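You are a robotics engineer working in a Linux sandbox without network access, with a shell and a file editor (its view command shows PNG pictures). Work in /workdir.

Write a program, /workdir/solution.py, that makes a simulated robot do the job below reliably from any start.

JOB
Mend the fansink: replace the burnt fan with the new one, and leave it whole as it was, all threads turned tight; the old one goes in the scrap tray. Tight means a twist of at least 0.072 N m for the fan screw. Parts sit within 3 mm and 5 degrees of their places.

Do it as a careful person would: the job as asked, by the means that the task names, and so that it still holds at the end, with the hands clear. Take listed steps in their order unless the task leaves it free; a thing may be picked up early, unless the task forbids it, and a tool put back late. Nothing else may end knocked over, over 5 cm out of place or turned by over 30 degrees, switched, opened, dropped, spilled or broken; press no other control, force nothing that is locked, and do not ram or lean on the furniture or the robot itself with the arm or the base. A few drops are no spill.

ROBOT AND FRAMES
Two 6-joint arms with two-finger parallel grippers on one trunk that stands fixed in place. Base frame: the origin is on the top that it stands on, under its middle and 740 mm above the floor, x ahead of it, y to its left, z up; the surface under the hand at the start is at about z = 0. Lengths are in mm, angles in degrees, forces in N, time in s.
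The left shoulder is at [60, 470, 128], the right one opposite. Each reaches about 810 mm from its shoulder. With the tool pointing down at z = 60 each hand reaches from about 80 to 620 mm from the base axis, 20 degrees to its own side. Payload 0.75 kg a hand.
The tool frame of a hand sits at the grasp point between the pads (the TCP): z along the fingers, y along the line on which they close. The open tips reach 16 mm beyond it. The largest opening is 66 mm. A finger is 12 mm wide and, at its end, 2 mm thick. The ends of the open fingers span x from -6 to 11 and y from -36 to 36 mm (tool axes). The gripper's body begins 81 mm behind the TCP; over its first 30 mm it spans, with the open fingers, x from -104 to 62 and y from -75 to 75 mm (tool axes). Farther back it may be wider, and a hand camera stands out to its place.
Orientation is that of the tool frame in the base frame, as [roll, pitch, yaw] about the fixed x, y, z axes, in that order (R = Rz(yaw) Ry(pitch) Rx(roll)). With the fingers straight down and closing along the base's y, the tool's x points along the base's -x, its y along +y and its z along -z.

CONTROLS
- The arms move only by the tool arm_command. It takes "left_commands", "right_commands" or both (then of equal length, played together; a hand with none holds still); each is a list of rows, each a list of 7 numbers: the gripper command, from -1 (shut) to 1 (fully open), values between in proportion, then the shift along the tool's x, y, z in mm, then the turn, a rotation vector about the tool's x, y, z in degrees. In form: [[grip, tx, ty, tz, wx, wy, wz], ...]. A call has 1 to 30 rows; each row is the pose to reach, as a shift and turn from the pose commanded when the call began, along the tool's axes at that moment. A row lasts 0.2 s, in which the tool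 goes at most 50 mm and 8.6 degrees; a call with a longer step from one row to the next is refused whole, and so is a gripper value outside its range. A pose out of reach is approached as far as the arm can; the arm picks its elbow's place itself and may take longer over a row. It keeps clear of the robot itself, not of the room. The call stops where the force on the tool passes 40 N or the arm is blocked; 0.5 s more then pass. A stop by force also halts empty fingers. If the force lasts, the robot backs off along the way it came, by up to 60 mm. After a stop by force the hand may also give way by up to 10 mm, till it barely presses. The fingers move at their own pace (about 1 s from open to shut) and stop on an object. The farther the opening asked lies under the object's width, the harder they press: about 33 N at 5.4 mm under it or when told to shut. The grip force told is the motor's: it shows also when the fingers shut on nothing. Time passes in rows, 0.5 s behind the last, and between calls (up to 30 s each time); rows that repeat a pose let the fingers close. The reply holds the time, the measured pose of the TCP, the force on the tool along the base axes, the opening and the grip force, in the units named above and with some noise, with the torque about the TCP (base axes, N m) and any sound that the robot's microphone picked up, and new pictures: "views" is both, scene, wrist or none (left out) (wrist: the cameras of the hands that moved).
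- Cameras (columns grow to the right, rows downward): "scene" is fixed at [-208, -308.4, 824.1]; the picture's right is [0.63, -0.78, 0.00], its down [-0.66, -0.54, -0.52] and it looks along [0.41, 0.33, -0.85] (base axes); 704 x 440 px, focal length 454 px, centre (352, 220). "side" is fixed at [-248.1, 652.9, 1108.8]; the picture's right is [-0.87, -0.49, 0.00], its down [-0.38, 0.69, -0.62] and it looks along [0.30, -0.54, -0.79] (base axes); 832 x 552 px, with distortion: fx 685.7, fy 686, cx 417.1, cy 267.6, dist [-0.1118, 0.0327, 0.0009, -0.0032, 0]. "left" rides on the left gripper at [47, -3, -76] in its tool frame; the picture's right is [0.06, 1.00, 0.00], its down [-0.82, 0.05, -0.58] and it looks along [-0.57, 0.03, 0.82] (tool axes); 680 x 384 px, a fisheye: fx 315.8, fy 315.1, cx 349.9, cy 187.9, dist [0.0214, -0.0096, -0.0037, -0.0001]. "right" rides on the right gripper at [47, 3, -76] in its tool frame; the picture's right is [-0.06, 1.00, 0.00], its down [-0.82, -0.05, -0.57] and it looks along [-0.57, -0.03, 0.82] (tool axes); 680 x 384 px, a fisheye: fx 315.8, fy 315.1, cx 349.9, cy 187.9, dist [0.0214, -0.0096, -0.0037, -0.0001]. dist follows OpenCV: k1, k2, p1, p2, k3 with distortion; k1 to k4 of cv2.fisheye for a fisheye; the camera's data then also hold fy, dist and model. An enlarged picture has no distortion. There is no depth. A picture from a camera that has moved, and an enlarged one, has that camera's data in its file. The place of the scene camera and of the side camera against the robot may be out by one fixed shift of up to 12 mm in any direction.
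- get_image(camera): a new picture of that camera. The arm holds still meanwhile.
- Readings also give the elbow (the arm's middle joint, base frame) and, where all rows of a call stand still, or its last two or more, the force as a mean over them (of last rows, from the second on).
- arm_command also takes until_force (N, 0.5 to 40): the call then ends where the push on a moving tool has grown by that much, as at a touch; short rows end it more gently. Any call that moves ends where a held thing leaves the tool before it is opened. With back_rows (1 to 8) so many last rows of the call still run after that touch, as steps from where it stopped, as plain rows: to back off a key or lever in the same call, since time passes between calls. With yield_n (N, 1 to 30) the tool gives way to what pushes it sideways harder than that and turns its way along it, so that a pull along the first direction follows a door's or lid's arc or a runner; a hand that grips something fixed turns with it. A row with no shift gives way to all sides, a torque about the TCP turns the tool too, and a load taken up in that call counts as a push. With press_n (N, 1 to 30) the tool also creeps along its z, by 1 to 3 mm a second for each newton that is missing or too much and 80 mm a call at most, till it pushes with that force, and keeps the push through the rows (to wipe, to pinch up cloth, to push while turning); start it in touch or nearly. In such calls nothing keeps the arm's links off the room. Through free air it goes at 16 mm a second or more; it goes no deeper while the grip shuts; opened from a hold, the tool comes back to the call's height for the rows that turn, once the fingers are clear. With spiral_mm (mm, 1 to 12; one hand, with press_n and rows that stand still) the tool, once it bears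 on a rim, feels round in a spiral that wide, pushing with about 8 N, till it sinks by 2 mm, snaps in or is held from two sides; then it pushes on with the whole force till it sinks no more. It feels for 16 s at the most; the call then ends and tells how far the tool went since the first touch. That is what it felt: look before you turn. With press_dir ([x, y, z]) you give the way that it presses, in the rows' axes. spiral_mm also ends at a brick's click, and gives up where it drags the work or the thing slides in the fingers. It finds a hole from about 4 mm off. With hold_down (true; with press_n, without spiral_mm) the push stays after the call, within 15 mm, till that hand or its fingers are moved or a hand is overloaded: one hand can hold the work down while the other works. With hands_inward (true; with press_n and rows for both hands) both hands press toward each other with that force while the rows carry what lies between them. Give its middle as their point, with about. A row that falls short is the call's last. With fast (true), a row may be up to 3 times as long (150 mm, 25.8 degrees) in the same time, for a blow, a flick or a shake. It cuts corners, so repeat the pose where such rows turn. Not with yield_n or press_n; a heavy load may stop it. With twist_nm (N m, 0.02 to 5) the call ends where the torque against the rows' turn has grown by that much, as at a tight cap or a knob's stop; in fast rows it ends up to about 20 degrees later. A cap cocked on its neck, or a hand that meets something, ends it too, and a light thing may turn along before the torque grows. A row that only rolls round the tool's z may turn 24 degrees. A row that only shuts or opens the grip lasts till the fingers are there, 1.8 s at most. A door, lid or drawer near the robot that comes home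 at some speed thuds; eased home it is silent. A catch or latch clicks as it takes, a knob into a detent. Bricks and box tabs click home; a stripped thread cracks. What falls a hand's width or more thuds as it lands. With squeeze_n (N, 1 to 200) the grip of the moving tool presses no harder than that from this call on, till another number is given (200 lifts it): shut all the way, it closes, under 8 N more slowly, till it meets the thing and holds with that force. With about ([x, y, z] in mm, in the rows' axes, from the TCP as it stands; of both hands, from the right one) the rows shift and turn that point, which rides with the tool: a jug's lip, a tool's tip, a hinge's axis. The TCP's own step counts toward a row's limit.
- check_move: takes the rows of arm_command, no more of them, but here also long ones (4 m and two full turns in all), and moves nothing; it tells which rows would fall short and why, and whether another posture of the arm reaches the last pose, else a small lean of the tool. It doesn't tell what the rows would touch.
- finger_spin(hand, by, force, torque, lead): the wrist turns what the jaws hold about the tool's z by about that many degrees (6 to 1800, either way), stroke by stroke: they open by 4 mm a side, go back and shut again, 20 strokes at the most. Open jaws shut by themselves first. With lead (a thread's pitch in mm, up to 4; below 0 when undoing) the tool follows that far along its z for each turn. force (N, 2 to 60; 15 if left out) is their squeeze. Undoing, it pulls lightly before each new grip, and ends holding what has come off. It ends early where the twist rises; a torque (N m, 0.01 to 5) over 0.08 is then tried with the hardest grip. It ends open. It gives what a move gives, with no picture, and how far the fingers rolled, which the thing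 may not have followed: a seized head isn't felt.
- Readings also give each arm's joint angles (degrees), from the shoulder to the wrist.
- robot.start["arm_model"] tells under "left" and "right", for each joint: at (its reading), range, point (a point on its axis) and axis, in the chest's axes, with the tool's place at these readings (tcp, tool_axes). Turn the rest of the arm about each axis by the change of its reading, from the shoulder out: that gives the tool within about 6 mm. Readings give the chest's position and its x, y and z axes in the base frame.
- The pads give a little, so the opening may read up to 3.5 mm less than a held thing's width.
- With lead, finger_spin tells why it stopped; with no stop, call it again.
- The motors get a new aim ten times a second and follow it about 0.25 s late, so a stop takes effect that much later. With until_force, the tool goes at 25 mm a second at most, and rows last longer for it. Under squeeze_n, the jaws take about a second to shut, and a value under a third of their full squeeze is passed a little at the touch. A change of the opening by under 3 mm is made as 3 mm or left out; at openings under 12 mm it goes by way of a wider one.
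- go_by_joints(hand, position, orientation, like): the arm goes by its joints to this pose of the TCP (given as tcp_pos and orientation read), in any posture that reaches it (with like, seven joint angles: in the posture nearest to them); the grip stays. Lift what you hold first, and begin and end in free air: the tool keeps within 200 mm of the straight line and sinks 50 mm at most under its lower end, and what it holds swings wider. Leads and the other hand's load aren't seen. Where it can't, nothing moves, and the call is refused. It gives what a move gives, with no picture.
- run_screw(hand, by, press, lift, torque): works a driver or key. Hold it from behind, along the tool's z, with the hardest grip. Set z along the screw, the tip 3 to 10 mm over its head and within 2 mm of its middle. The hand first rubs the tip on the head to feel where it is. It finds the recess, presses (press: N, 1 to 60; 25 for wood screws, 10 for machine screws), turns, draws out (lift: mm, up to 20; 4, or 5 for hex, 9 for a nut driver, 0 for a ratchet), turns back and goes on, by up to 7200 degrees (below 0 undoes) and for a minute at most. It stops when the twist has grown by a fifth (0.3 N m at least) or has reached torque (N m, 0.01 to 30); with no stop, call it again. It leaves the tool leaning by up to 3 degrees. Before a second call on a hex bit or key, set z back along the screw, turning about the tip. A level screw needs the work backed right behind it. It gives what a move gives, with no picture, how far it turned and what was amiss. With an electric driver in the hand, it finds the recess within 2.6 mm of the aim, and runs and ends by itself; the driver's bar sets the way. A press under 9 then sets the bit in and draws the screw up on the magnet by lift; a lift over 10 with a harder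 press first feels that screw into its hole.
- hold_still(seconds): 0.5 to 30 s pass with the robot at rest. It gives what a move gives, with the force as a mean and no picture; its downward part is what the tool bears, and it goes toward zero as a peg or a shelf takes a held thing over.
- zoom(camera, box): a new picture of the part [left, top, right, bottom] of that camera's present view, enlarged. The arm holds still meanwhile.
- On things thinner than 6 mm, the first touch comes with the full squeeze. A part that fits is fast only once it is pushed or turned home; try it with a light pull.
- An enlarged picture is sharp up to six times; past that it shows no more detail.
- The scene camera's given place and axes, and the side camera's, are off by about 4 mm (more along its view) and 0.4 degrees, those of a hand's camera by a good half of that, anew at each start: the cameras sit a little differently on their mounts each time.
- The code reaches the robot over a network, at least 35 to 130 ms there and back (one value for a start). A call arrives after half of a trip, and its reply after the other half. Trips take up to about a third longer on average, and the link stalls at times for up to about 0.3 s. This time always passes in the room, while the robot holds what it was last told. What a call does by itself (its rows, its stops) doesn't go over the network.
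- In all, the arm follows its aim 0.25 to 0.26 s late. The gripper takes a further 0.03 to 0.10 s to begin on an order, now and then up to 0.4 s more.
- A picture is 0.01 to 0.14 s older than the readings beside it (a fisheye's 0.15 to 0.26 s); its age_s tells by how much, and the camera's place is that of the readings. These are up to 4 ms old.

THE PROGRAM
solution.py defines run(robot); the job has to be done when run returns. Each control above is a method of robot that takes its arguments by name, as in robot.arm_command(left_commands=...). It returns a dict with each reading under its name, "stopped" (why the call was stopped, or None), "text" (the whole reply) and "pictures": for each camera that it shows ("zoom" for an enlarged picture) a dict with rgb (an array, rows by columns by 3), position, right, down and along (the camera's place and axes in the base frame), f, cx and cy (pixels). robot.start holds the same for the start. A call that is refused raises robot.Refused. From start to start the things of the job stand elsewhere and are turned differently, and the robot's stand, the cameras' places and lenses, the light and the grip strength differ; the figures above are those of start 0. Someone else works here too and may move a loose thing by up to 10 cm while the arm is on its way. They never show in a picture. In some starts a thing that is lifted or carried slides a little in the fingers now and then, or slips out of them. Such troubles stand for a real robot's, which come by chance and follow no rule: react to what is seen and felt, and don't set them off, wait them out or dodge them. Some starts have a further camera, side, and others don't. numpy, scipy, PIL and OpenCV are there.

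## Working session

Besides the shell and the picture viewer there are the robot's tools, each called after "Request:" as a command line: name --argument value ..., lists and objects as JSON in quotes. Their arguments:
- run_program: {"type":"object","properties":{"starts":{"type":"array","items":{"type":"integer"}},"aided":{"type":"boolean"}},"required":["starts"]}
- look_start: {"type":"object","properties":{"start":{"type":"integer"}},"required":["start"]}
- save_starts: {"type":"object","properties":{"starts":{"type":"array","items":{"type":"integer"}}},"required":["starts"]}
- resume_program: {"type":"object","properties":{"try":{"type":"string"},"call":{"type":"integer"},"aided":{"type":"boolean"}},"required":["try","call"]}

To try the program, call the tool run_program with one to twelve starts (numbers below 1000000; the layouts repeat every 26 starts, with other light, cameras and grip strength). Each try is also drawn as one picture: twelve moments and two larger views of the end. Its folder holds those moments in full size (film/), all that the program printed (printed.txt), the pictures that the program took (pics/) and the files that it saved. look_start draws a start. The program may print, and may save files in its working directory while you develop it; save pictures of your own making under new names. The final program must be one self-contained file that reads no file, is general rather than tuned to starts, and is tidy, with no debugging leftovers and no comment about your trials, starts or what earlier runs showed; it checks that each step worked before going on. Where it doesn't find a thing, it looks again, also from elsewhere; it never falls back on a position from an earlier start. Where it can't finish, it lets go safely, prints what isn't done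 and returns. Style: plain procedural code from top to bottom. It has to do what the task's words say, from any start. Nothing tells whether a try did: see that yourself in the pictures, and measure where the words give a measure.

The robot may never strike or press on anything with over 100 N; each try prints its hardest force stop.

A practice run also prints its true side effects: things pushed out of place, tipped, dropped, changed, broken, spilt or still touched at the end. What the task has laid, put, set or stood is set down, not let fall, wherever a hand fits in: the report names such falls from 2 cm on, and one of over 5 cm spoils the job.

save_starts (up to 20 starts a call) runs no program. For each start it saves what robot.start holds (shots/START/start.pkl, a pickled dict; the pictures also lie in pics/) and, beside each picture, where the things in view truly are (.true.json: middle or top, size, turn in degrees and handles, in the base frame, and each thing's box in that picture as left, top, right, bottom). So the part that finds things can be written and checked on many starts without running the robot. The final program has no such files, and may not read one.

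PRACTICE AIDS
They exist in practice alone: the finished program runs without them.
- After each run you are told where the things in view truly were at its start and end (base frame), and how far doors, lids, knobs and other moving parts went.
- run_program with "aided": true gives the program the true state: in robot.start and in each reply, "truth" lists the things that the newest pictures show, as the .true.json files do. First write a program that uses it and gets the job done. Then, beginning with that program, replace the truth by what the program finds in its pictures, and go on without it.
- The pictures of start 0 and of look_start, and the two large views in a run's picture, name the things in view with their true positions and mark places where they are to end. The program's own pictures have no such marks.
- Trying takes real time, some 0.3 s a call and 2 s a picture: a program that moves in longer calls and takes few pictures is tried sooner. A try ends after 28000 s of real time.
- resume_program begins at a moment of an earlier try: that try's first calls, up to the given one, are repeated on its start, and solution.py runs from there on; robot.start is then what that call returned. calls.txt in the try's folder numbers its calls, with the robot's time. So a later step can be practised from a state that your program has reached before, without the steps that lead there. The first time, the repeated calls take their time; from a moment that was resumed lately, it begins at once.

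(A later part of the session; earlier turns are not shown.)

Request:
run_program --starts '[114,115,116,117,118,119,120,121,122,123,124,125]' --aided false

```text
start 114: the simulator could not run this start; take another

start 115: the simulator could not run this start; take another

start 116: the simulator could not run this start; take another

start 117: the simulator could not run this start; take another

start 118: the program ran to its end; ended at 791 s after 677 calls; force stops 0; side effects: none; picture: runs/068_start118/film.png
truly, at the start (base frame, mm): server heat sink middle [110.0, 0.0, 39.0], turned -90.0 degrees; new fan middle [119.0, -133.0, 13.0], turned 170.0 degrees; finger guard middle [110.0, 0.0, 66.0], turned -90.0 degrees; fan screw middle [86.0, 24.0, 54.0], turned -90.0 degrees; fan screw middle [134.0, -25.0, 54.0], turned -90.0 degrees; burnt fan middle [110.0, 0.0, 51.0], turned -90.0 degrees; scrap tray top [106.0, 186.0, 4.0], turned -89.0 degrees; cold plate leaflet middle [336.0, -210.0, 133.0], turned 90.0 degrees; fansink leaflet middle [325.0, 282.0, 133.0], turned -88.0 degrees; copper base plate middle [580.0, -160.0, 9.0], turned 90.0 degrees; scrap tray middle [106.0, 186.0, 18.0], turned -89.0 degrees; dust cap middle [535.0, 171.0, 10.0], turned 90.0 degrees; manifold block middle [580.0, -305.0, 8.0], turned 90.0 degrees; short cross screwdriver middle [-10.0, -233.0, 69.0], turned -90.0 degrees; fibre gasket middle [685.0, -160.0, 18.0], turned 90.0 degrees; hex driver middle [602.0, 340.0, 69.0], turned 90.0 degrees
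truly, at the end (base frame, mm): server heat sink middle [110.0, 0.0, 39.0], turned -91.0 degrees; new fan middle [110.0, 0.0, 50.0], turned -91.0 degrees; finger guard middle [110.0, 0.0, 66.0], turned -91.0 degrees; fan screw middle [86.0, 25.0, 54.0], turned 117.0 degrees; fan screw middle [134.0, -25.0, 54.0], turned 119.0 degrees; burnt fan middle [113.0, 187.0, 17.0], turned -89.0 degrees; scrap tray top [106.0, 186.0, 4.0], turned -89.0 degrees; short cross screwdriver middle [-10.0, -232.0, 69.0], turned -90.0 degrees; fansink leaflet middle [325.0, 282.0, 133.0], turned -88.0 degrees; scrap tray middle [106.0, 186.0, 18.0], turned -89.0 degrees; cold plate leaflet middle [336.0, -210.0, 133.0], turned 90.0 degrees
The fansink is mended.

start 119: the program ran to its end; ended at 816 s after 645 calls; force stops 0; side effects: none; picture: runs/068_start119/film.png
truly, at the start (base frame, mm): server heat sink middle [110.0, 0.0, 39.0], turned -90.0 degrees; new fan middle [95.0, -197.0, 13.0], turned -79.0 degrees; finger guard middle [110.0, 0.0, 66.0], turned -90.0 degrees; fan screw middle [86.0, 24.0, 54.0], turned -90.0 degrees; fan screw middle [134.0, -25.0, 54.0], turned -90.0 degrees; burnt fan middle [110.0, 0.0, 51.0], turned -90.0 degrees; scrap tray top [7.0, 257.0, 4.0], turned -106.0 degrees; cold plate leaflet middle [336.0, -210.0, 133.0], turned 90.0 degrees; fansink leaflet middle [284.0, 320.0, 133.0], turned -97.0 degrees; dust cap middle [535.0, 171.0, 10.0], turned 90.0 degrees; dust cap middle [535.0, 229.0, 10.0], turned 90.0 degrees; copper base plate middle [580.0, -160.0, 9.0], turned 90.0 degrees; hex driver middle [602.0, 340.0, 69.0], turned 90.0 degrees; hose fitting middle [615.0, 176.0, 23.0], turned 90.0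 degrees; hose fitting middle [615.0, 224.0, 23.0], turned 90.0 degrees; manifold block middle [580.0, -305.0, 8.0], turned 90.0 degrees
truly, at the end (base frame, mm): server heat sink middle [110.0, 0.0, 39.0], turned -90.0 degrees; new fan middle [110.0, -1.0, 50.0], turned -90.0 degrees; finger guard middle [110.0, 0.0, 66.0], turned -90.0 degrees; fan screw middle [85.0, 24.0, 54.0], turned 96.0 degrees; fan screw middle [134.0, -25.0, 54.0], turned 116.0 degrees; burnt fan middle [12.0, 257.0, 17.0], turned -90.0 degrees; scrap tray top [7.0, 257.0, 4.0], turned -106.0 degrees; short cross screwdriver middle [-10.0, -231.0, 69.0], turned -90.0 degrees; fansink leaflet middle [284.0, 320.0, 133.0], turned -97.0 degrees; scrap tray middle [7.0, 257.0, 18.0], turned -106.0 degrees; cold plate leaflet middle [336.0, -210.0, 133.0], turned 90.0 degrees
The fansink is mended.

start 120: the program ran to its end; ended at 796 s after 662 calls; force stops 0; side effects: none; picture: runs/068_start120/film.png
truly, at the start (base frame, mm): server heat sink middle [110.0, 0.0, 39.0], turned -90.0 degrees; new fan middle [134.0, -119.0, 13.0], turned -91.0 degrees; finger guard middle [110.0, 0.0, 66.0], turned -90.0 degrees; fan screw middle [86.0, 24.0, 54.0], turned -90.0 degrees; fan screw middle [134.0, -25.0, 54.0], turned -90.0 degrees; burnt fan middle [110.0, 0.0, 51.0], turned -90.0 degrees; scrap tray top [30.0, 204.0, 4.0], turned -91.0 degrees; fansink leaflet middle [317.0, 307.0, 133.0], turned -111.0 degrees; cold plate leaflet middle [336.0, -210.0, 133.0], turned 90.0 degrees; dust cap middle [535.0, 229.0, 10.0], turned 90.0 degrees; hex driver middle [602.0, 340.0, 69.0], turned 90.0 degrees; dust cap middle [535.0, 171.0, 10.0], turned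 90.0 degrees; hose fitting middle [615.0, 224.0, 23.0], turned 90.0 degrees; hose fitting middle [615.0, 176.0, 23.0], turned 90.0 degrees; socket screw middle [695.0, 245.0, 18.0], turned 90.0 degrees; socket screw middle [695.0, 215.0, 18.0], turned 90.0 degrees
truly, at the end (base frame, mm): server heat sink middle [110.0, 0.0, 39.0], turned -90.0 degrees; new fan middle [110.0, 1.0, 50.0], turned -90.0 degrees; finger guard middle [110.0, 1.0, 66.0], turned -90.0 degrees; fan screw middle [85.0, 25.0, 54.0], turned 96.0 degrees; fan screw middle [134.0, -24.0, 54.0], turned 54.0 degrees; burnt fan middle [34.0, 206.0, 17.0], turned -90.0 degrees; scrap tray top [30.0, 204.0, 4.0], turned -91.0 degrees; short cross screwdriver middle [-11.0, -232.0, 69.0], turned -90.0 degrees; fansink leaflet middle [317.0, 307.0, 133.0], turned -111.0 degrees; scrap tray middle [30.0, 204.0, 18.0], turned -91.0 degrees; cold plate leaflet middle [336.0, -210.0, 133.0], turned 90.0 degrees
The fansink is mended.

start 121: the program ran to its end; ended at 793 s after 636 calls; force stops 0; side effects: none; picture: runs/068_start121/film.png
truly, at the start (base frame, mm): server heat sink middle [110.0, 0.0, 39.0], turned -90.0 degrees; new fan middle [176.0, -150.0, 13.0], turned -115.0 degrees; finger guard middle [110.0, 0.0, 66.0], turned -90.0 degrees; fan screw middle [134.0, -25.0, 54.0], turned -90.0 degrees; burnt fan middle [110.0, 0.0, 51.0], turned -90.0 degrees; scrap tray top [2.0, 195.0, 4.0], turned -87.0 degrees; cold plate leaflet middle [336.0, -210.0, 133.0], turned 90.0 degrees; fansink leaflet middle [298.0, 317.0, 133.0], turned -96.0 degrees; copper base plate middle [580.0, -160.0, 9.0], turned 90.0 degrees; hex driver middle [602.0, 340.0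, 69.0], turned 90.0 degrees; short cross screwdriver middle [-10.0, -233.0, 69.0], turned -90.0 degrees; hose fitting middle [615.0, 176.0, 23.0], turned 90.0 degrees; hose fitting middle [615.0, 224.0, 23.0], turned 90.0 degrees; manifold block middle [580.0, -305.0, 8.0], turned 90.0 degrees; scrap tray middle [2.0, 195.0, 18.0], turned -87.0 degrees; fibre gasket middle [685.0, -160.0, 18.0], turned 90.0 degrees
truly, at the end (base frame, mm): server heat sink middle [110.0, 0.0, 39.0], turned -90.0 degrees; new fan middle [110.0, -1.0, 50.0], turned -90.0 degrees; finger guard middle [110.0, 0.0, 66.0], turned -90.0 degrees; fan screw middle [85.0, 24.0, 54.0], turned 117.0 degrees; fan screw middle [134.0, -25.0, 54.0], turned 105.0 degrees; burnt fan middle [0.0, 193.0, 17.0], turned -90.0 degrees; scrap tray top [2.0, 195.0, 4.0], turned -87.0 degrees; short cross screwdriver middle [-10.0, -234.0, 69.0], turned -90.0 degrees; fansink leaflet middle [298.0, 317.0, 133.0], turned -96.0 degrees; scrap tray middle [2.0, 195.0, 18.0], turned -87.0 degrees; cold plate leaflet middle [336.0, -210.0, 133.0], turned 90.0 degrees
The fansink is mended.

start 122: the program ran to its end; ended at 769 s after 656 calls; force stops 0; side effects: none; picture: runs/068_start122/film.png
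truly, at the start (base frame, mm): server heat sink middle [110.0, -50.0, 39.0], turned -90.0 degrees; new fan middle [144.0, -185.0, 13.0], turned 48.0 degrees; finger guard middle [110.0, -50.0, 66.0], turned -90.0 degrees; fan screw middle [85.0, -26.0, 54.0], turned -90.0 degrees; fan screw middle [134.0, -75.0, 54.0], turned -90.0 degrees; burnt fan middle [110.0, -50.0, 51.0], turned -90.0 degrees; scrap tray top [92.0, 199.0, 4.0], turned -116.0 degrees; cold plate leaflet middle [348.0, -261.0, 133.0], turned 92.0 degrees; fansink leaflet middle [315.0, 257.0, 133.0], turned -91.0 degrees; dust cap middle [535.0, 121.0, 10.0], turned 90.0 degrees; scrap tray middle [92.0, 199.0, 18.0], turned -116.0 degrees; dust cap middle [535.0, 179.0, 10.0], turned 90.0 degrees; short cross screwdriver middle [-10.0, -283.0, 69.0], turned -90.0 degrees; hose fitting middle [615.0, 126.0, 23.0], turned 90.0 degrees; copper base plate middle [580.0, -210.0, 9.0], turned 90.0 degrees; manifold block middle [580.0, -355.0, 8.0], turned 90.0 degrees
truly, at the end (base frame, mm): server heat sink middle [110.0, -50.0, 39.0], turned -90.0 degrees; new fan middle [110.0, -50.0, 50.0], turned -90.0 degrees; finger guard middle [110.0, -50.0, 66.0], turned -90.0 degrees; fan screw middle [85.0, -25.0, 54.0], turned 113.0 degrees; fan screw middle [134.0, -75.0, 54.0], turned 119.0 degrees; burnt fan middle [99.0, 197.0, 17.0], turned -90.0 degrees; scrap tray top [92.0, 199.0, 4.0], turned -116.0 degrees; short cross screwdriver middle [-10.0, -281.0, 69.0], turned -90.0 degrees; fansink leaflet middle [315.0, 257.0, 133.0], turned -91.0 degrees; scrap tray middle [92.0, 199.0, 18.0], turned -116.0 degrees; cold plate leaflet middle [348.0, -261.0, 133.0], turned 92.0 degrees
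The fansink is mended.

start 123: the program ran to its end; ended at 935 s after 781 calls; force stops 0; side effects: none; picture: runs/068_start123/film.png
truly, at the start (base frame, mm): server heat sink middle [110.0, 0.0, 39.0], turned -90.0 degrees; new fan middle [67.0, -248.0, 13.0], turned -16.0 degrees; finger guard middle [110.0, 0.0, 66.0], turned -90.0 degrees; burnt fan middle [110.0, 0.0, 51.0], turned -90.0 degrees; scrap tray top [45.0, 205.0, 4.0], turned -65.0 degrees; fansink leaflet middle [316.0, 294.0, 133.0], turned -74.0 degrees; cold plate leaflet middle [336.0, -210.0, 133.0], turned 90.0 degrees; dust cap middle [535.0, 171.0, 10.0], turned 90.0 degrees; dust cap middle [535.0, 229.0, 10.0], turned 90.0 degrees; manifold block middle [580.0, -305.0, 8.0], turned 90.0 degrees; scrap tray middle [45.0, 205.0, 18.0], turned -65.0 degrees; hose fitting middle [615.0, 176.0, 23.0], turned 90.0 degrees; hex driver middle [601.0, 341.0, 69.0], turned 90.0 degrees; hose fitting middle [615.0, 224.0, 23.0], turned 90.0 degrees; copper base plate middle [580.0, -160.0, 9.0], turned 90.0 degrees
truly, at the end (base frame, mm): server heat sink middle [110.0, 0.0, 39.0], turned -90.0 degrees; new fan middle [109.0, 0.0, 50.0], turned -90.0 degrees; finger guard middle [109.0, 0.0, 66.0], turned -90.0 degrees; fan screw middle [85.0, 24.0, 54.0], turned 98.0 degrees; fan screw middle [134.0, -25.0, 54.0], turned 49.0 degrees; burnt fan middle [48.0, 204.0, 17.0], turned -90.0 degrees; scrap tray top [45.0, 205.0, 4.0], turned -65.0 degrees; short cross screwdriver middle [-9.0, -230.0, 69.0], turned -90.0 degrees; fansink leaflet middle [316.0, 294.0, 133.0], turned -74.0 degrees; scrap tray middle [45.0, 205.0, 18.0], turned -65.0 degrees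; cold plate leaflet middle [336.0, -210.0, 133.0], turned 90.0 degrees
The fansink is mended.

start 124: the program ran to its end; ended at 796 s after 643 calls; force stops 0; side effects: none; picture: runs/068_start124/film.png
truly, at the start (base frame, mm): server heat sink middle [110.0, 0.0, 39.0], turned -90.0 degrees; new fan middle [164.0, -176.0, 13.0], turned -175.0 degrees; finger guard middle [110.0, 0.0, 66.0], turned -90.0 degrees; fan screw middle [86.0, 24.0, 54.0], turned -90.0 degrees; fan screw middle [134.0, -25.0, 54.0], turned -90.0 degrees; burnt fan middle [110.0, 0.0, 51.0], turned -90.0 degrees; scrap tray top [108.0, 237.0, 4.0], turned -90.0 degrees; cold plate leaflet middle [336.0, -210.0, 133.0], turned 90.0 degrees; fansink leaflet middle [298.0, 331.0, 133.0], turned -89.0 degrees; dust cap middle [535.0, 229.0, 10.0], turned 90.0 degrees; hex driver middle [602.0, 340.0, 69.0], turned 90.0 degrees; dust cap middle [535.0, 171.0, 10.0], turned 90.0 degrees; hose fitting middle [615.0, 224.0, 23.0], turned 90.0 degrees; hose fitting middle [615.0, 176.0, 23.0], turned 90.0 degrees; socket screw middle [695.0, 245.0, 18.0], turned 90.0 degrees; socket screw middle [695.0, 215.0, 18.0], turned 90.0 degrees
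truly, at the end (base frame, mm): server heat sink middle [110.0, 0.0, 39.0], turned -90.0 degrees; new fan middle [110.0, 0.0, 50.0], turned -90.0 degrees; finger guard middle [110.0, 0.0, 66.0], turned -90.0 degrees; fan screw middle [85.0, 24.0, 54.0], turned 100.0 degrees; fan screw middle [134.0, -25.0, 54.0], turned 134.0 degrees; burnt fan middle [107.0, 234.0, 17.0], turned -90.0 degrees; scrap tray top [108.0, 237.0, 4.0], turned -90.0 degrees; short cross screwdriver middle [-9.0, -230.0, 69.0], turned -90.0 degrees; fansink leaflet middle [298.0, 331.0, 133.0], turned -89.0 degrees; scrap tray middle [108.0, 237.0, 18.0], turned -90.0 degrees; cold plate leaflet middle [336.0, -210.0, 133.0], turned 90.0 degrees
The fansink is mended.

start 125: the program ran to its end; ended at 747 s after 629 calls; force stops 0; side effects: none; picture: runs/068_start125/film.png
truly, at the start (base frame, mm): server heat sink middle [110.0, 0.0, 39.0], turned -90.0 degrees; new fan middle [142.0, -141.0, 13.0], turned -59.0 degrees; finger guard middle [110.0, 0.0, 66.0], turned -90.0 degrees; fan screw middle [86.0, 24.0, 54.0], turned -90.0 degrees; fan screw middle [134.0, -25.0, 54.0], turned -90.0 degrees; burnt fan middle [110.0, 0.0, 51.0], turned -90.0 degrees; scrap tray top [5.0, 248.0, 4.0], turned -85.0 degrees; cold plate leaflet middle [336.0, -210.0, 133.0], turned 90.0 degrees; fansink leaflet middle [340.0, 233.0, 133.0], turned -88.0 degrees; copper base plate middle [580.0, -160.0, 9.0], turned 90.0 degrees; dust cap middle [535.0, 171.0, 10.0], turned 90.0 degrees; manifold block middle [580.0, -305.0, 8.0], turned 90.0 degrees; short cross screwdriver middle [-10.0, -233.0, 69.0], turned -90.0 degrees; fibre gasket middle [685.0, -160.0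, 18.0], turned 90.0 degrees; hex driver middle [602.0, 340.0, 69.0], turned 90.0 degrees; skived fin insert middle [695.0, -25.0, 7.0], turned 90.0 degrees
truly, at the end (base frame, mm): server heat sink middle [110.0, 0.0, 39.0], turned -90.0 degrees; new fan middle [110.0, 0.0, 50.0], turned -90.0 degrees; finger guard middle [110.0, 0.0, 66.0], turned -90.0 degrees; fan screw middle [85.0, 24.0, 54.0], turned 95.0 degrees; fan screw middle [134.0, -25.0, 54.0], turned 120.0 degrees; burnt fan middle [4.0, 245.0, 17.0], turned -90.0 degrees; scrap tray top [5.0, 248.0, 4.0], turned -85.0 degrees; short cross screwdriver middle [-10.0, -230.0, 69.0], turned -90.0 degrees; scrap tray middle [5.0, 248.0, 18.0], turned -85.0 degrees; fansink leaflet middle [340.0, 233.0, 133.0], turned -88.0 degrees; cold plate leaflet middle [336.0, -210.0, 133.0], turned 90.0 degrees
The fansink is mended.
```

```bash
cd /workdir; cat t89.py; ls runs/068_start120; tail -5 runs/068_start120/calls.txt | cut -c1-300; ls w/*.md w/*.txt 2>/dev/null
```

```text
import re,sys,glob,ast
for run in sorted(glob.glob(sys.argv[1])):
    L=open(run+'/log.txt').read().split('\n')
    def scr(l):
        i=l.find("[('screw'"); 
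        return {int(t[1]>110):t[4] for t in ast.literal_eval(l[i:])} if i>=0 else {}
    k3=[i for i,l in enumerate(L) if l.startswith('SAVE s3')][0]
    strokes=[(i,scr(l)) for i,l in enumerate(L) if l.startswith('stroke')]
    und=[s for i,s in strokes if i<k3]; rin=[s for i,s in strokes if i>k3]
    drv=[(l.split()[1],re.search(r'\[.*?\]',l).group(0),scr(l)) for l in L if l.startswith('driven')]
    grip=[l.split()[l.split().index('w')+2] for l in L if l.startswith('stroke')][0]
    print(run[5:],'grip',grip,'loose',und[-1],rin[0],'fingers',rin[-1],'| end',drv[-1][2],'|',[d[0][0] for d in drv],'takes',sum(l.startswith('driver ') for l in L),[l[:60] for l in L if l.startswith(('LOST','TROUBLE'))])
calls.txt
film
film.png
pics
printed.txt
solution.py
658 790.9 s arm_command
659 792.0 s hold_still
660 792.2 s zoom
661 793.6 s arm_command
662 796.4 s arm_command
```

View /workdir/runs/068_start123/film.png

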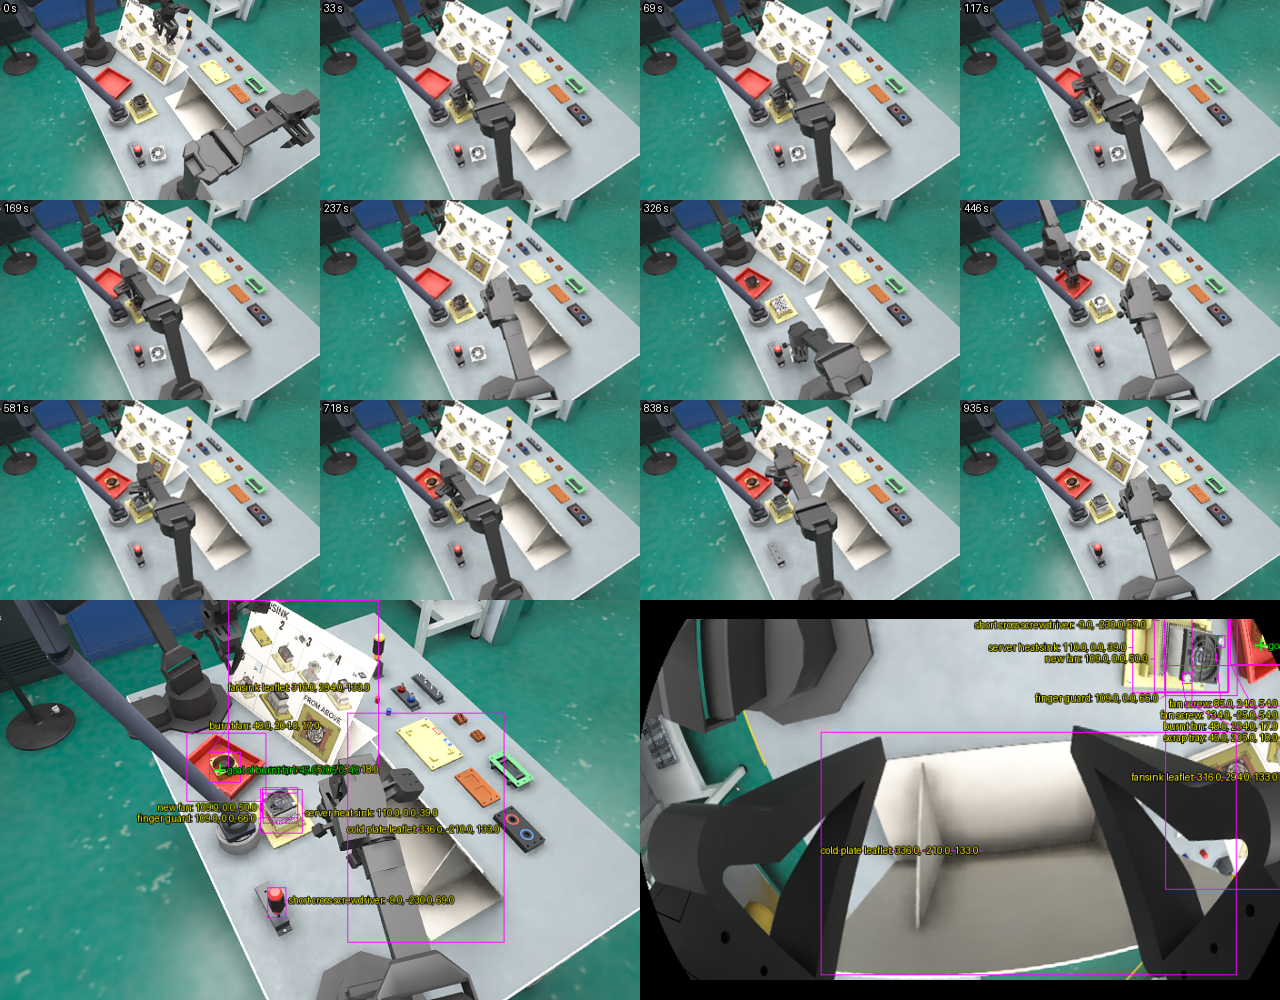

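```bash
cd /workdir; ls runs | awk -F_ '{print $1}' | uniq -c | tail -22 | tr '\n' ' '; echo; for r in 052 053 054 055 056; do python3 t89.py "runs/${r}_*" 2>/dev/null | cut -c1-200; done | head -50
```

```text
      1 047       1 048       1 049       1 050       1 051       1 052       1 053       1 054      10 055       8 056       9 057       3 058       1 059       1 060       1 061       1 062       1 063       1 064       8 065      10 066       8 067       8 068 
055_start75 grip 32.7 loose {0: 143, 1: 151} {0: 144, 1: -4} fingers {0: 124, 1: 132} | end {0: 115, 1: 122} | ['T', 'T'] takes 1 []
055_start76 grip 21.8 loose {0: 138, 1: 134} {0: 144, 1: -18} fingers {0: 114, 1: 126} | end {0: 99, 1: 111} | ['T', 'T'] takes 1 []
055_start77 grip 32.1 loose {0: 144, 1: 147} {0: 144, 1: -7} fingers {0: 128, 1: 133} | end {0: 118, 1: 122} | ['T', 'T'] takes 1 ['LOST a part is not where it was']
055_start79 grip 33.1 loose {0: 135, 1: 144} {0: 131, 1: -11} fingers {0: 116, 1: 126} | end {0: 104, 1: 116} | ['T', 'T'] takes 1 ['LOST a part is not where it was']
055_start80 grip 26.1 loose {0: 146} {0: 144, 1: -10} fingers {0: 130} | end {0: 118, 1: 116} | ['T', 'T'] takes 1 []
055_start81 grip 33.2 loose {0: 132, 1: 145} {0: 126, 1: -11} fingers {0: 104, 1: 125} | end {0: 95, 1: 116} | ['T', 'T'] takes 1 []
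055_start82 grip 30.3 loose {0: 139, 1: 134} {0: 148, 1: 18} fingers {0: 129, 1: 153} | end {0: 116, 1: 143} | ['T', 'T'] takes 1 []
055_start83 grip 31.2 loose {0: 144} {0: 144, 1: -10} fingers {0: 129} | end {0: 117, 1: 118} | ['T', 'T'] takes 1 []
055_start84 grip 32.7 loose {0: 138, 1: 147} {0: 158, 1: -9} fingers {0: 136, 1: 127} | end {0: 127, 1: 118} | ['T', 'T'] takes 1 []
055_start85 grip 33.2 loose {0: 137, 1: 145} {0: 143, 1: -10} fingers {0: 126, 1: 131} | end {0: 117, 1: 118} | ['T', 'T'] takes 1 []
056_start2 grip 33.4 loose {0: 142, 1: 150} {0: 147, 1: -2} fingers {0: 128, 1: 133} | end {0: 119, 1: 124} | ['T', 'T'] takes 1 []
056_start37 grip 22.6 loose {0: 131, 1: 127} {0: 127, 1: -27} fingers {0: 99, 1: 120} | end {0: 82, 1: 101} | ['T', 'T'] takes 1 []
056_start41 grip 32.5 loose {0: 137, 1: 149} {0: 144, 1: -10} fingers {0: 122, 1: 126} | end {0: 112, 1: 115} | ['T', 'T'] takes 1 []
056_start52 grip 22.7 loose {0: 138, 1: 133} {0: 142, 1: -26} fingers {0: 132, 1: 119} | end {0: 115, 1: 99} | ['T', 'T'] takes 1 []
056_start86 grip 26.3 loose {0: 130, 1: 127} {0: 133, 1: -26} fingers {0: 119, 1: 118} | end {0: 105, 1: 101} | ['T', 'T'] takes 1 []
056_start87 grip 32.9 loose {0: 145} {0: 150, 1: -9} fingers {0: 129} | end {0: 119, 1: 117} | ['T', 'T'] takes 1 []
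056_start88 grip 27.0 loose {0: 133, 1: 131} {0: 145, 1: -7} fingers {0: 135, 1: 133} | end {0: 119, 1: 118} | ['T', 'T'] takes 1 []
056_start89 grip 33.2 loose {0: 136} {0: 145, 1: -8} fingers {0: 127} | end {0: 115, 1: 117} | ['T', 'T'] takes 1 []
```

```bash
cd /workdir; cat src/dev.py; grep -n "trace\|note" src/h_driver.py
```

```text
import pickle
np.set_printoptions(precision=2, suppress=True, linewidth=200)
DEV = {"log": open("log.txt", "w"), "n": 0, "last": {}, "calls": 0}


def trace(*a):
    print(*[round(x, 2) if isinstance(x, float) else x for x in a], file=DEV["log"], flush=True)


def note(hand, reply):
    DEV["last"] = reply
    extra = [l for l in reply["text"].split("\n") if not l.startswith(("left_", "right_", "chest", "time", "truth", "stops so far", "left joints allow", "right joints allow"))]
    if reply["stopped"] or any(extra):
        trace("NOTE t", reply["time"], hand["name"], "tip", tip_of(hand), "w", hand["width"], reply["stopped"], str(extra)[:300])


def truths(*names):
    return [(t["name"][-5:], *map(int, t["centre"]), int(t["yaw"]), t["tilt"]) for t in DEV["last"].get("truth", []) if t["name"] in names and "centre" in t]


def record(hand, view):
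    DEV["n"] += 1
    trace("look", DEV["n"], "t", DEV["last"].get("time"), hand["name"], "tip", tip_of(hand), "facing", yaw_of(tool(hand)), "w", hand["width"])
    keep = {k: v for k, v in view.items() if k not in ("channels", "mask", "rgb")}
    keep["png"] = cv2.imencode(".png", view["rgb"][..., ::-1])[1]
    pickle.dump((keep, {k: v for k, v in hand.items() if k != "robot"}), open("v%03d.pkl" % DEV["n"], "wb"))


def save(name, *things):
    trace("SAVE", name, "t", DEV["last"].get("time"))
    pickle.dump([{k: v for k, v in t.items() if k != "robot"} if isinstance(t, dict) else t for t in things], open(name, "wb"))
29:            trace("driver", share, None if standing is None else (standing[:3, 3], rotvec(standing)))
38:    trace("standing", share, standing[:3, 3], rotvec(standing))
59:        trace("held driver", share, driver["pose"][:3, 3], driver["pose"][:3, 2], yaw_of(driver["pose"]))
108:        trace("hole", share, seen[:3, 3] - hole)
118:        trace("in hole", bit_of(hand, driver) - hole, hand["force"])
121:            trace("down hole", bit_of(hand, driver) - hole, hand["force"])
144:        trace("aim", share, miss)
159:        trace("bear", depth, bit_of(hand, driver) - top, hand["force"], float(hand["force"] @ J[:3, 1] / J[2, 1]))
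170:    trace("turn", twist, str(stopped)[:18], facing_of(hand))
196:        trace("driven", tight, facing_of(hand), off, truths("fan screw"))
```

```bash
cd /workdir; cp solution.py w/final_v3.py; cat w/probe.py; for s in 120 123; do echo == $s; awk '{print $1,$2,$4}' runs/068_start$s/calls.txt | awk 'NR%25==0' | tr '\n' ';'; echo; done; ls runs/068_start120/pics | tail -45 | tr '\n' ' '; ls runs/068_start120/film
```

```text
def run(robot):
    s = robot.start
    print({k: s[k] for k in ("time", "stopped", "left_tcp_pos", "left_orientation", "left_contact_force", "left_wrist_torque", "left_gripper_width") if k in s})
    r = robot.get_image(camera="left")
    print([(t["name"][-6:], t["centre"], t["yaw"], t["tilt"]) for t in r.get("truth", []) if t["name"] in ("fan screw", "server heat sink", "finger guard", "burnt fan")])
== 120
25 28.3 arm_command;50 77.4 arm_command;75 114.0 arm_command;100 148.1 arm_command;125 196.5 arm_command;150 230.0 arm_command;175 250.2 arm_command;200 273.4 zoom;225 301.8 arm_command;250 331.0 arm_command;275 353.1 arm_command;300 376.6 arm_command;325 400.5 hold_still;350 419.2 arm_command;375 446.7 arm_command;400 467.2 arm_command;425 510.8 arm_command;450 545.8 arm_command;475 576.4 arm_command;500 621.0 arm_command;525 652.5 arm_command;550 678.1 arm_command;575 703.6 hold_still;600 732.0 arm_command;625 757.5 arm_command;650 780.6 arm_command;
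== 123
25 29.8 arm_command;50 67.5 arm_command;75 117.1 arm_command;100 145.5 arm_command;125 186.3 arm_command;150 224.4 arm_command;175 256.3 arm_command;200 280.2 arm_command;225 310.4 zoom;250 336.1 arm_command;275 356.4 arm_command;300 382.2 hold_still;325 404.2 arm_command;350 425.0 arm_command;375 451.6 arm_command;400 473.5 arm_command;425 497.3 arm_command;450 528.8 arm_command;475 563.0 arm_command;500 604.4 arm_command;525 630.7 arm_command;550 658.8 arm_command;575 684.0 zoom;600 721.1 arm_command;625 763.5 arm_command;650 787.9 zoom;675 816.3 arm_command;700 846.2 arm_command;725 872.3 hold_still;750 902.9 hold_still;775 926.0 hold_still;
565_zoom.png 569_zoom.json 569_zoom.png 573_zoom.json 573_zoom.png 577_zoom.json 577_zoom.png 580_zoom.json 580_zoom.png 582_zoom.json 582_zoom.png 587_zoom.json 587_zoom.png 590_zoom.json 590_zoom.png 593_zoom.json 593_zoom.png 596_zoom.json 596_zoom.png 606_zoom.json 606_zoom.png 620_zoom.json 620_zoom.png 628_zoom.json 628_zoom.png 640_zoom.json 640_zoom.png 649_zoom.json 649_zoom.png 659_zoom.json 659_zoom.png 674_zoom.json 674_zoom.png 683_zoom.json 683_zoom.png 687_zoom.json 687_zoom.png 695_zoom.json 695_zoom.png 702_zoom.json 702_zoom.png 711_zoom.json 711_zoom.png 714_zoom.json 714_zoom.png 00_0s.png
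01_35s.png
02_71s.png
03_95s.png
04_131s.png
05_189s.png
06_263s.png
07_364s.png
08_501s.png
09_588s.png
10_689s.png
11_796s.png
```

```bash
cd /workdir; cat > solution.py <<'EOF'
def run(robot):
    for cam in ("right", "scene"):
        r = robot.get_image(camera=cam)
        print(cam, [(t["name"][-6:], t["centre"], t["yaw"], t["tilt"]) for t in r.get("truth", []) if t["name"] in ("fan screw", "finger guard")])
    print(robot.start["right_tcp_pos"], robot.start["right_gripper_width"])
EOF
```

```text
(no output)
```

Request:
resume_program --try "runs/068_start120" --call 545 --aided true

```text
start 120: the program ran to its end; ended at 674 s after 2 calls; force stops 0; side effects: none; picture: runs/069_start120/film.png
truly, at the start (base frame, mm): server heat sink middle [110.0, 0.0, 39.0], turned -90.0 degrees; new fan middle [134.0, -119.0, 13.0], turned -91.0 degrees; finger guard middle [110.0, 0.0, 66.0], turned -90.0 degrees; fan screw middle [86.0, 24.0, 54.0], turned -90.0 degrees; fan screw middle [134.0, -25.0, 54.0], turned -90.0 degrees; burnt fan middle [110.0, 0.0, 51.0], turned -90.0 degrees; scrap tray top [30.0, 204.0, 4.0], turned -91.0 degrees; fansink leaflet middle [317.0, 307.0, 133.0], turned -111.0 degrees; cold plate leaflet middle [336.0, -210.0, 133.0], turned 90.0 degrees; dust cap middle [535.0, 229.0, 10.0], turned 90.0 degrees; hex driver middle [602.0, 340.0, 69.0], turned 90.0 degrees; dust cap middle [535.0, 171.0, 10.0], turned 90.0 degrees; hose fitting middle [615.0, 224.0, 23.0], turned 90.0 degrees; hose fitting middle [615.0, 176.0, 23.0], turned 90.0 degrees; socket screw middle [695.0, 245.0, 18.0], turned 90.0 degrees; socket screw middle [695.0, 215.0, 18.0], turned 90.0 degrees
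truly, at the end (base frame, mm): server heat sink middle [110.0, 0.0, 39.0], turned -90.0 degrees; new fan middle [110.0, 0.0, 50.0], turned -90.0 degrees; finger guard middle [110.0, 0.0, 66.0], turned -90.0 degrees; fan screw middle [86.0, 25.0, 54.0], turned 104.0 degrees; fan screw middle [134.0, -25.0, 54.0], turned 63.0 degrees; burnt fan middle [34.0, 206.0, 17.0], turned -90.0 degrees; scrap tray top [30.0, 204.0, 4.0], turned -91.0 degrees; short cross screwdriver middle [-10.0, -233.0, 69.0], turned -90.0 degrees; fansink leaflet middle [317.0, 307.0, 133.0], turned -111.0 degrees; scrap tray middle [30.0, 204.0, 18.0], turned -91.0 degrees; cold plate leaflet middle [336.0, -210.0, 133.0], turned 90.0 degrees
right [(' guard', [110.0, 0.0, 66.0], -90.0, 0), (' screw', [86.0, 25.0, 54.0], 104.0, 0), (' screw', [134.0, -25.0, 54.0], 63.0, 0)]
scene [(' guard', [110.0, 0.0, 66.0], -90.0, 0), (' screw', [86.0, 25.0, 54.0], 104.0, 0), (' screw', [134.0, -25.0, 54.0], 63.0, 0)]
[-0.6, -239.9, 102.8] 66.0
```

```bash
cd /workdir; cp w/final_v3.py solution.py; cat off.py; for r in 066_start4 066_start11 067_start8 067_start9 067_start11 067_start1 067_start6 066_start10; do echo == $r; cut -c1-330 runs/$r/printed.txt; awk '/^DROP/{f=1} f' runs/$r/log.txt | grep -v NOTE | cut -c1-130 | head -12; done
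```

```text
import pickle,glob,os,sys
def load(*parts):
    ns={}
    exec(''.join(open(f'src/{p}.py').read() for p in parts),ns)
    ns['trace']=lambda *a:print(*a); ns['record']=lambda *a:None
    ns['np'].set_printoptions(precision=2,suppress=True,linewidth=200)
    return ns
globals().update(load(*[os.path.basename(f)[:-3] for f in sorted(glob.glob('src/[a-z]_*.py'))]))
def loadview(run,n):
    v,hand=pickle.load(open(f'{run}/v{n:03d}.pkl','rb'))
    v['rgb']=cv2.imdecode(v.pop('png'),1)[...,::-1].copy()
    v['channels']=cv2.GaussianBlur(v['rgb'].astype(np.float32)@CHANNELS.T,(0,0),.8);v['mask']=finger_mask(v,hand)
    return v,hand
def draw(v,s=1.5,fits=None):
    im=cv2.resize(v['rgb'][...,::-1],None,fx=s,fy=s,interpolation=cv2.INTER_CUBIC)
    for T,E,good in fits or [v['last_fit']]:
        for u,g in zip(pixels(v,apply(T,E[:,:3])),good):
            cv2.circle(im,tuple(np.round(((u+.5)*s-.5)*16).astype(int).tolist()),20,(0,220,0) if g else (0,0,255),-1,cv2.LINE_AA,4)
    return im
== 066_start4
DROP 134 [109. 131.  97.] [('guard', 129, 87, 34, -84, 11), ('screw', 103, 108, 20, 130, 13), ('screw', 156, 64, 28, -103, 12), ('t fan', 129, 84, 18, -85, 11)]
Stopped: the guard was not found. Not done: undo the screws and put the burnt fan in the scrap tray, fit the new fan, put the guard back, run the screws in, tighten the screws and put the screwdriver back.
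DROP 133.92 [108.99 130.84  97.16]
LOST a part slipped out of the fingers
look 22 t 283.7 left tip [109.36   7.36 105.86] facing 179.76 w 65.9
mount left 0.9 [ 44.73  -2.06 -75.56] [-2.33  0.73  0.06 -0.02 -0.04  0.08]
locate 0.88 [-0.09 -0.52  0.01  0.2  -0.06  0.07] tip in jig [  0.82  -1.08 105.87]
on jig guard_edges 0.44 [-0.42  0.51 -3.47 -0.    0.    0.09]
look 23 t 286.3 left tip [108.83   8.44 120.56] facing 179.8 w 65.9
mount left 0.98 [ 44.73  -2.09 -75.59] [-2.33  0.69  0.03 -0.05 -0.04  0.07]
locate 0.84 [ 0.28  0.09 -0.04 -0.07  0.07  0.01] tip in jig [  0.66   0.54 120.52]
on jig guard_edges 0.46 [-1.09  0.77 -0.99  0.    0.    0.05]
look 24 t 290.1 left tip [ 72.16 208.87  96.26] facing -179.7 w 65.9
closely guard_edges 0.14 [ 42.64 243.24  33.75] 3.33
== 066_start11
DROP 179 [102. 162.  95.] [('guard', 139, 119, 40, -83, 37), ('screw', 109, 140, 45, 150, 37), ('screw', 154, 97, 16, 127, 40), ('t fan', 129, 118, 28, -83, 37)]
Stopped: the guard was not found. Not done: undo the screws and put the burnt fan in the scrap tray, fit the new fan, put the guard back, run the screws in, tighten the screws and put the screwdriver back.
DROP 179.33 [102.44 162.06  95.21]
LOST a part slipped out of the fingers
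look 21 t 289.0 left tip [106.89  -1.84 104.13] facing 179.81 w 66.1
mount left 0.92 [ 46.91  -2.72 -74.23] [ 0.19  0.19  1.42  0.08  0.13 -0.17]
locate 1.0 [-0.23  0.01  0.02  0.01  0.1  -0.04] tip in jig [ -5.28  -1.37 104.15]
on jig guard_edges 0.45 [-0.39  0.02 -4.3  -0.    0.    0.04]
look 22 t 291.7 left tip [111.94  -0.63 118.72] facing -179.9 w 66.1
mount left 0.95 [ 46.91  -2.69 -74.29] [ 0.19  0.22  1.36  0.09  0.13 -0.16]
locate 1.0 [-0.12 -0.23  0.14  0.08 -0.07  0.02] tip in jig [ -0.09  -0.28 118.87]
on jig guard_edges 0.47 [ 0.82  2.6  -1.86 -0.   -0.    0.09]
look 23 t 295.6 left tip [ 67.08 230.66  97.01] facing 179.69 w 66.1
closely guard_edges 0.23 [115.24 262.25  17.34] 67.21
== 067_start8
DROP 171 [116.  90. 103.] [('guard', 93, 134, 38, -88, 10), ('screw', 66, 158, 32, 139, 10), ('screw', 117, 111, 20, 138, 10)]
Stopped: the guard was not found. Not done: put the guard back, run the screws in, tighten the screws and put the screwdriver back.
DROP 170.69 [116.29  90.42 103.12]
LOST a part slipped out of the fingers
look 36 t 363.0 left tip [ 97.37  -3.56 101.95] facing 179.62 w 66.0
mount left 0.9 [ 43.99  -2.82 -76.17] [-2.92  0.06 -0.72 -0.07  0.07  0.  ]
locate 1.0 [ 0.06 -0.27 -0.02  0.04  0.03  0.04] tip in jig [ -1.25  -1.31 101.93]
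on jig guard_edges 0.37 [-3.02  0.92  0.99 -0.   -0.    0.02]
look 37 t 365.3 left tip [100.47  -4.84 121.1 ] facing 179.96 w 66.0
mount left 0.91 [ 43.99  -2.81 -76.05] [-2.93  0.08 -0.6  -0.04  0.05  0.  ]
locate 1.0 [-0.13 -0.3   0.04  0.08 -0.01  0.  ] tip in jig [  1.74  -2.41 121.14]
on jig guard_edges 0.36 [-2.96 -0.04 -0.89 -0.   -0.    0.08]
look 38 t 368.8 left tip [ 42.14 206.65  96.86] facing 179.85 w 66.0
closely guard_edges 0.17 [ 36.93 205.98  30.33] 86.59
== 067_start9
DROP 247 [114.  -4. 103.] [('guard', 87, 70, 26, -58, 34), ('screw', 53, 82, 25, 140, 38), ('screw', 121, 58, 25, 175, 35)]
Stopped: the guard was not found. Not done: put the guard back, run the screws in, tighten the screws and put the screwdriver back.
DROP 247.2 [114.05  -4.21 102.85]
LOST a part slipped out of the fingers
look 36 t 412.1 left tip [116.52  -4.4  103.31] facing 180.0 w 66.0
mount left 1.0 [ 47.94  -0.93 -74.29] [ 0.72  2.2   1.93 -0.02  0.07 -0.14]
locate 0.82 [-0.07 -0.38  0.03 -0.08  0.02  0.01] tip in jig [  0.86  -0.83 103.33]
on jig guard_edges 0.33 [-2.92  0.09  0.97 -0.    0.    0.01]
look 37 t 414.6 left tip [116.96  -3.13 119.43] facing 179.99 w 66.0
mount left 1.0 [ 47.95  -0.84 -74.43] [ 0.73  2.29  1.8   0.04  0.09 -0.13]
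locate 0.87 [-0.46  0.53 -0.26  0.   -0.06 -0.04] tip in jig [  0.99   1.38 119.17]
on jig guard_edges 0.35 [-3.78  0.59  4.23  0.    0.   -0.01]
look 38 t 418.3 left tip [ 14.41 164.95  94.75] facing -179.88 w 66.0
closely guard_edges 0.23 [ 13.14 162.08  23.91] 1.23
== 067_start11
DROP 300 [115.  -1. 105.] [('guard', 115, 19, 70, -87, 7), ('screw', 89, 42, 58, 142, 7), ('screw', 139, -7, 83, 128, 13)]
Stopped: the guard was not found. Not done: put the guard back, run the screws in, tighten the screws and put the screwdriver back.
DROP 300.3 [114.8   -0.92 105.18]
LOST a part slipped out of the fingers
look 36 t 426.5 left tip [110.97  -0.91  97.79] facing -179.76 w 65.7
mount left 0.7 [ 48.49  -1.33 -78.84] [ 1.77  1.57 -3.19 -0.17  0.1   0.23]
locate 0.88 [ 1.76 -1.25 -4.46 -0.31  0.13  0.42] tip in jig [ 0.51 -1.96 93.33]
on jig guard_edges 0.32 [-3.88 -0.36  3.91  0.   -0.   -0.03]
look 37 t 429.0 left tip [112.73  -1.19 115.95] facing -179.91 w 65.7
mount left 0.99 [ 46.92  -2.74 -74.35] [ 0.21  0.17  1.3   0.08  0.16 -0.19]
locate 0.83 [-1.57  1.12  4.26  0.36 -0.09 -0.45] tip in jig [ -1.04   0.29 120.21]
on jig guard_edges 0.34 [-3.6  -1.12  3.92  0.    0.   -0.02]
look 38 t 433.0 left tip [ 69.54 229.02  95.29] facing -179.9 w 65.7
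closely guard_edges 0.18 [ 63.01 223.22  25.32] 88.38
== 067_start1
DROP 278 [136.  -9. 104.] [('guard', 157, 35, 9, -100, 11), ('screw', 136, 70, 19, 173, 27), ('screw', 179, 46, 13, -173, 97)]
Stopped: the guard was not found. Not done: put the guard back, run the screws in, tighten the screws and put the screwdriver back.
DROP 277.75 [136.26  -8.76 104.18]
LOST a part slipped out of the fingers
look 36 t 387.7 left tip [114.24 -54.45  99.72] facing 179.85 w 66.1
mount left 0.97 [ 45.6   -1.9  -73.66] [-0.86  1.19  2.07 -0.09  0.07  0.11]
locate 0.95 [-0.18 -0.64  0.27  0.14 -0.02  0.03] tip in jig [ -2.49  -0.67 100.  ]
on jig guard_edges 0.33 [ 1.72 -0.02  0.09  0.    0.    0.06]
look 37 t 390.0 left tip [116.13 -55.57 117.47] facing 179.87 w 66.1
mount left 0.98 [ 45.6   -1.89 -73.68] [-0.87  1.2   2.06 -0.07  0.08  0.11]
locate 0.94 [ 0.06  0.54 -0.14 -0.17  0.04 -0.02] tip in jig [ -0.4   -0.88 117.33]
on jig guard_edges 0.36 [ 1.41  0.25  3.64 -0.    0.    0.14]
look 38 t 394.0 left tip [102.9  208.12  94.52] facing -179.98 w 66.1
closely guard_edges 0.18 [100.64 214.27  23.23] 7.39
== 067_start6
DROP 269 [119.  -8. 101.] [('guard', 118, 66, 24, -87, 42), ('screw', 92, 109, 3, 175, 86), ('screw', 145, 40, 30, -178, 45)]
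Stopped: the guard was not found. Not done: put the guard back, run the screws in, tighten the screws and put the screwdriver back.
DROP 269.19 [118.86  -8.35 100.81]
LOST a part slipped out of the fingers
look 36 t 397.8 left tip [119.61 -10.2  103.11] facing -179.91 w 66.0
mount left 0.96 [ 46.87  -5.9  -77.49] [ 0.21 -3.09 -1.65 -0.02  0.06 -0.19]
locate 0.83 [-0.55 -0.64  0.09  0.3  -0.2  -0.02] tip in jig [ -0.1  -2.3 103.2]
on jig guard_edges 0.37 [-3.52 -0.04  1.8   0.   -0.    0.01]
look 37 t 400.5 left tip [120.63  -7.6  121.3 ] facing -179.5 w 66.0
mount left 0.98 [ 46.84  -5.84 -77.38] [ 0.18 -3.02 -1.53  0.07  0.05 -0.19]
locate 0.87 [ 0.31  0.43 -0.05 -0.11  0.23  0.01] tip in jig [  1.69   1.23 121.26]
on jig guard_edges 0.33 [-1.73  0.08 -0.05  0.   -0.   -0.01]
look 38 t 404.3 left tip [ 63.15 198.46  95.81] facing 179.69 w 66.0
closely guard_edges 0.29 [ 56.2  198.65  26.44] -0.01
== 066_start10
DROP 286 [ 70. 174.  92.] [('guard', 81, 149, 33, -89, 0), ('screw', 33, 67, 3, -13, 86), ('screw', 107, 125, 24, 158, 3), ('t fan', 85, 151, 17, -94, 0)]
stage done [('guard', 81, 149, 33, -89, 0), ('screw', 33, 67, 3, -13, 86), ('screw', 107, 125, 24, 158, 3), ('t fan', 85, 151, 17, -94, 0)]
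DROP 285.96 [ 69.62 173.93  92.39]
LOST a part slipped out of the fingers
look 21 t 280.8 left tip [ 98.69 -46.07 107.06] facing 179.99 w 66.0
mount left 1.0 [ 49.98  -1.21 -76.65] [ 2.93  1.64 -0.66 -0.06  0.03 -0.16]
locate 1.0 [-0.08 -0.16  0.1  -0.02  0.09  0.05] tip in jig [ -3.5   -2.38 107.16]
on jig guard_edges 0.48 [-0.98 -0.56  2.26 -0.   -0.    0.02]
look 22 t 283.5 left tip [104.08 -46.61 122.53] facing -179.9 w 66.0
mount left 1.0 [ 49.99  -1.21 -76.67] [ 2.94  1.64 -0.68 -0.08  0.04 -0.15]
locate 1.0 [-0.07  0.09 -0.18 -0.06 -0.05 -0.07] tip in jig [  1.93  -2.68 122.35]
on jig guard_edges 0.47 [ 0.27  0.85 -0.46 -0.    0.    0.01]
look 23 t 287.5 left tip [ 70.84 177.12  97.4 ] facing 179.87 w 66.0
closely guard_edges 0.85 [ 75.42 155.3   28.46] 0.81
```

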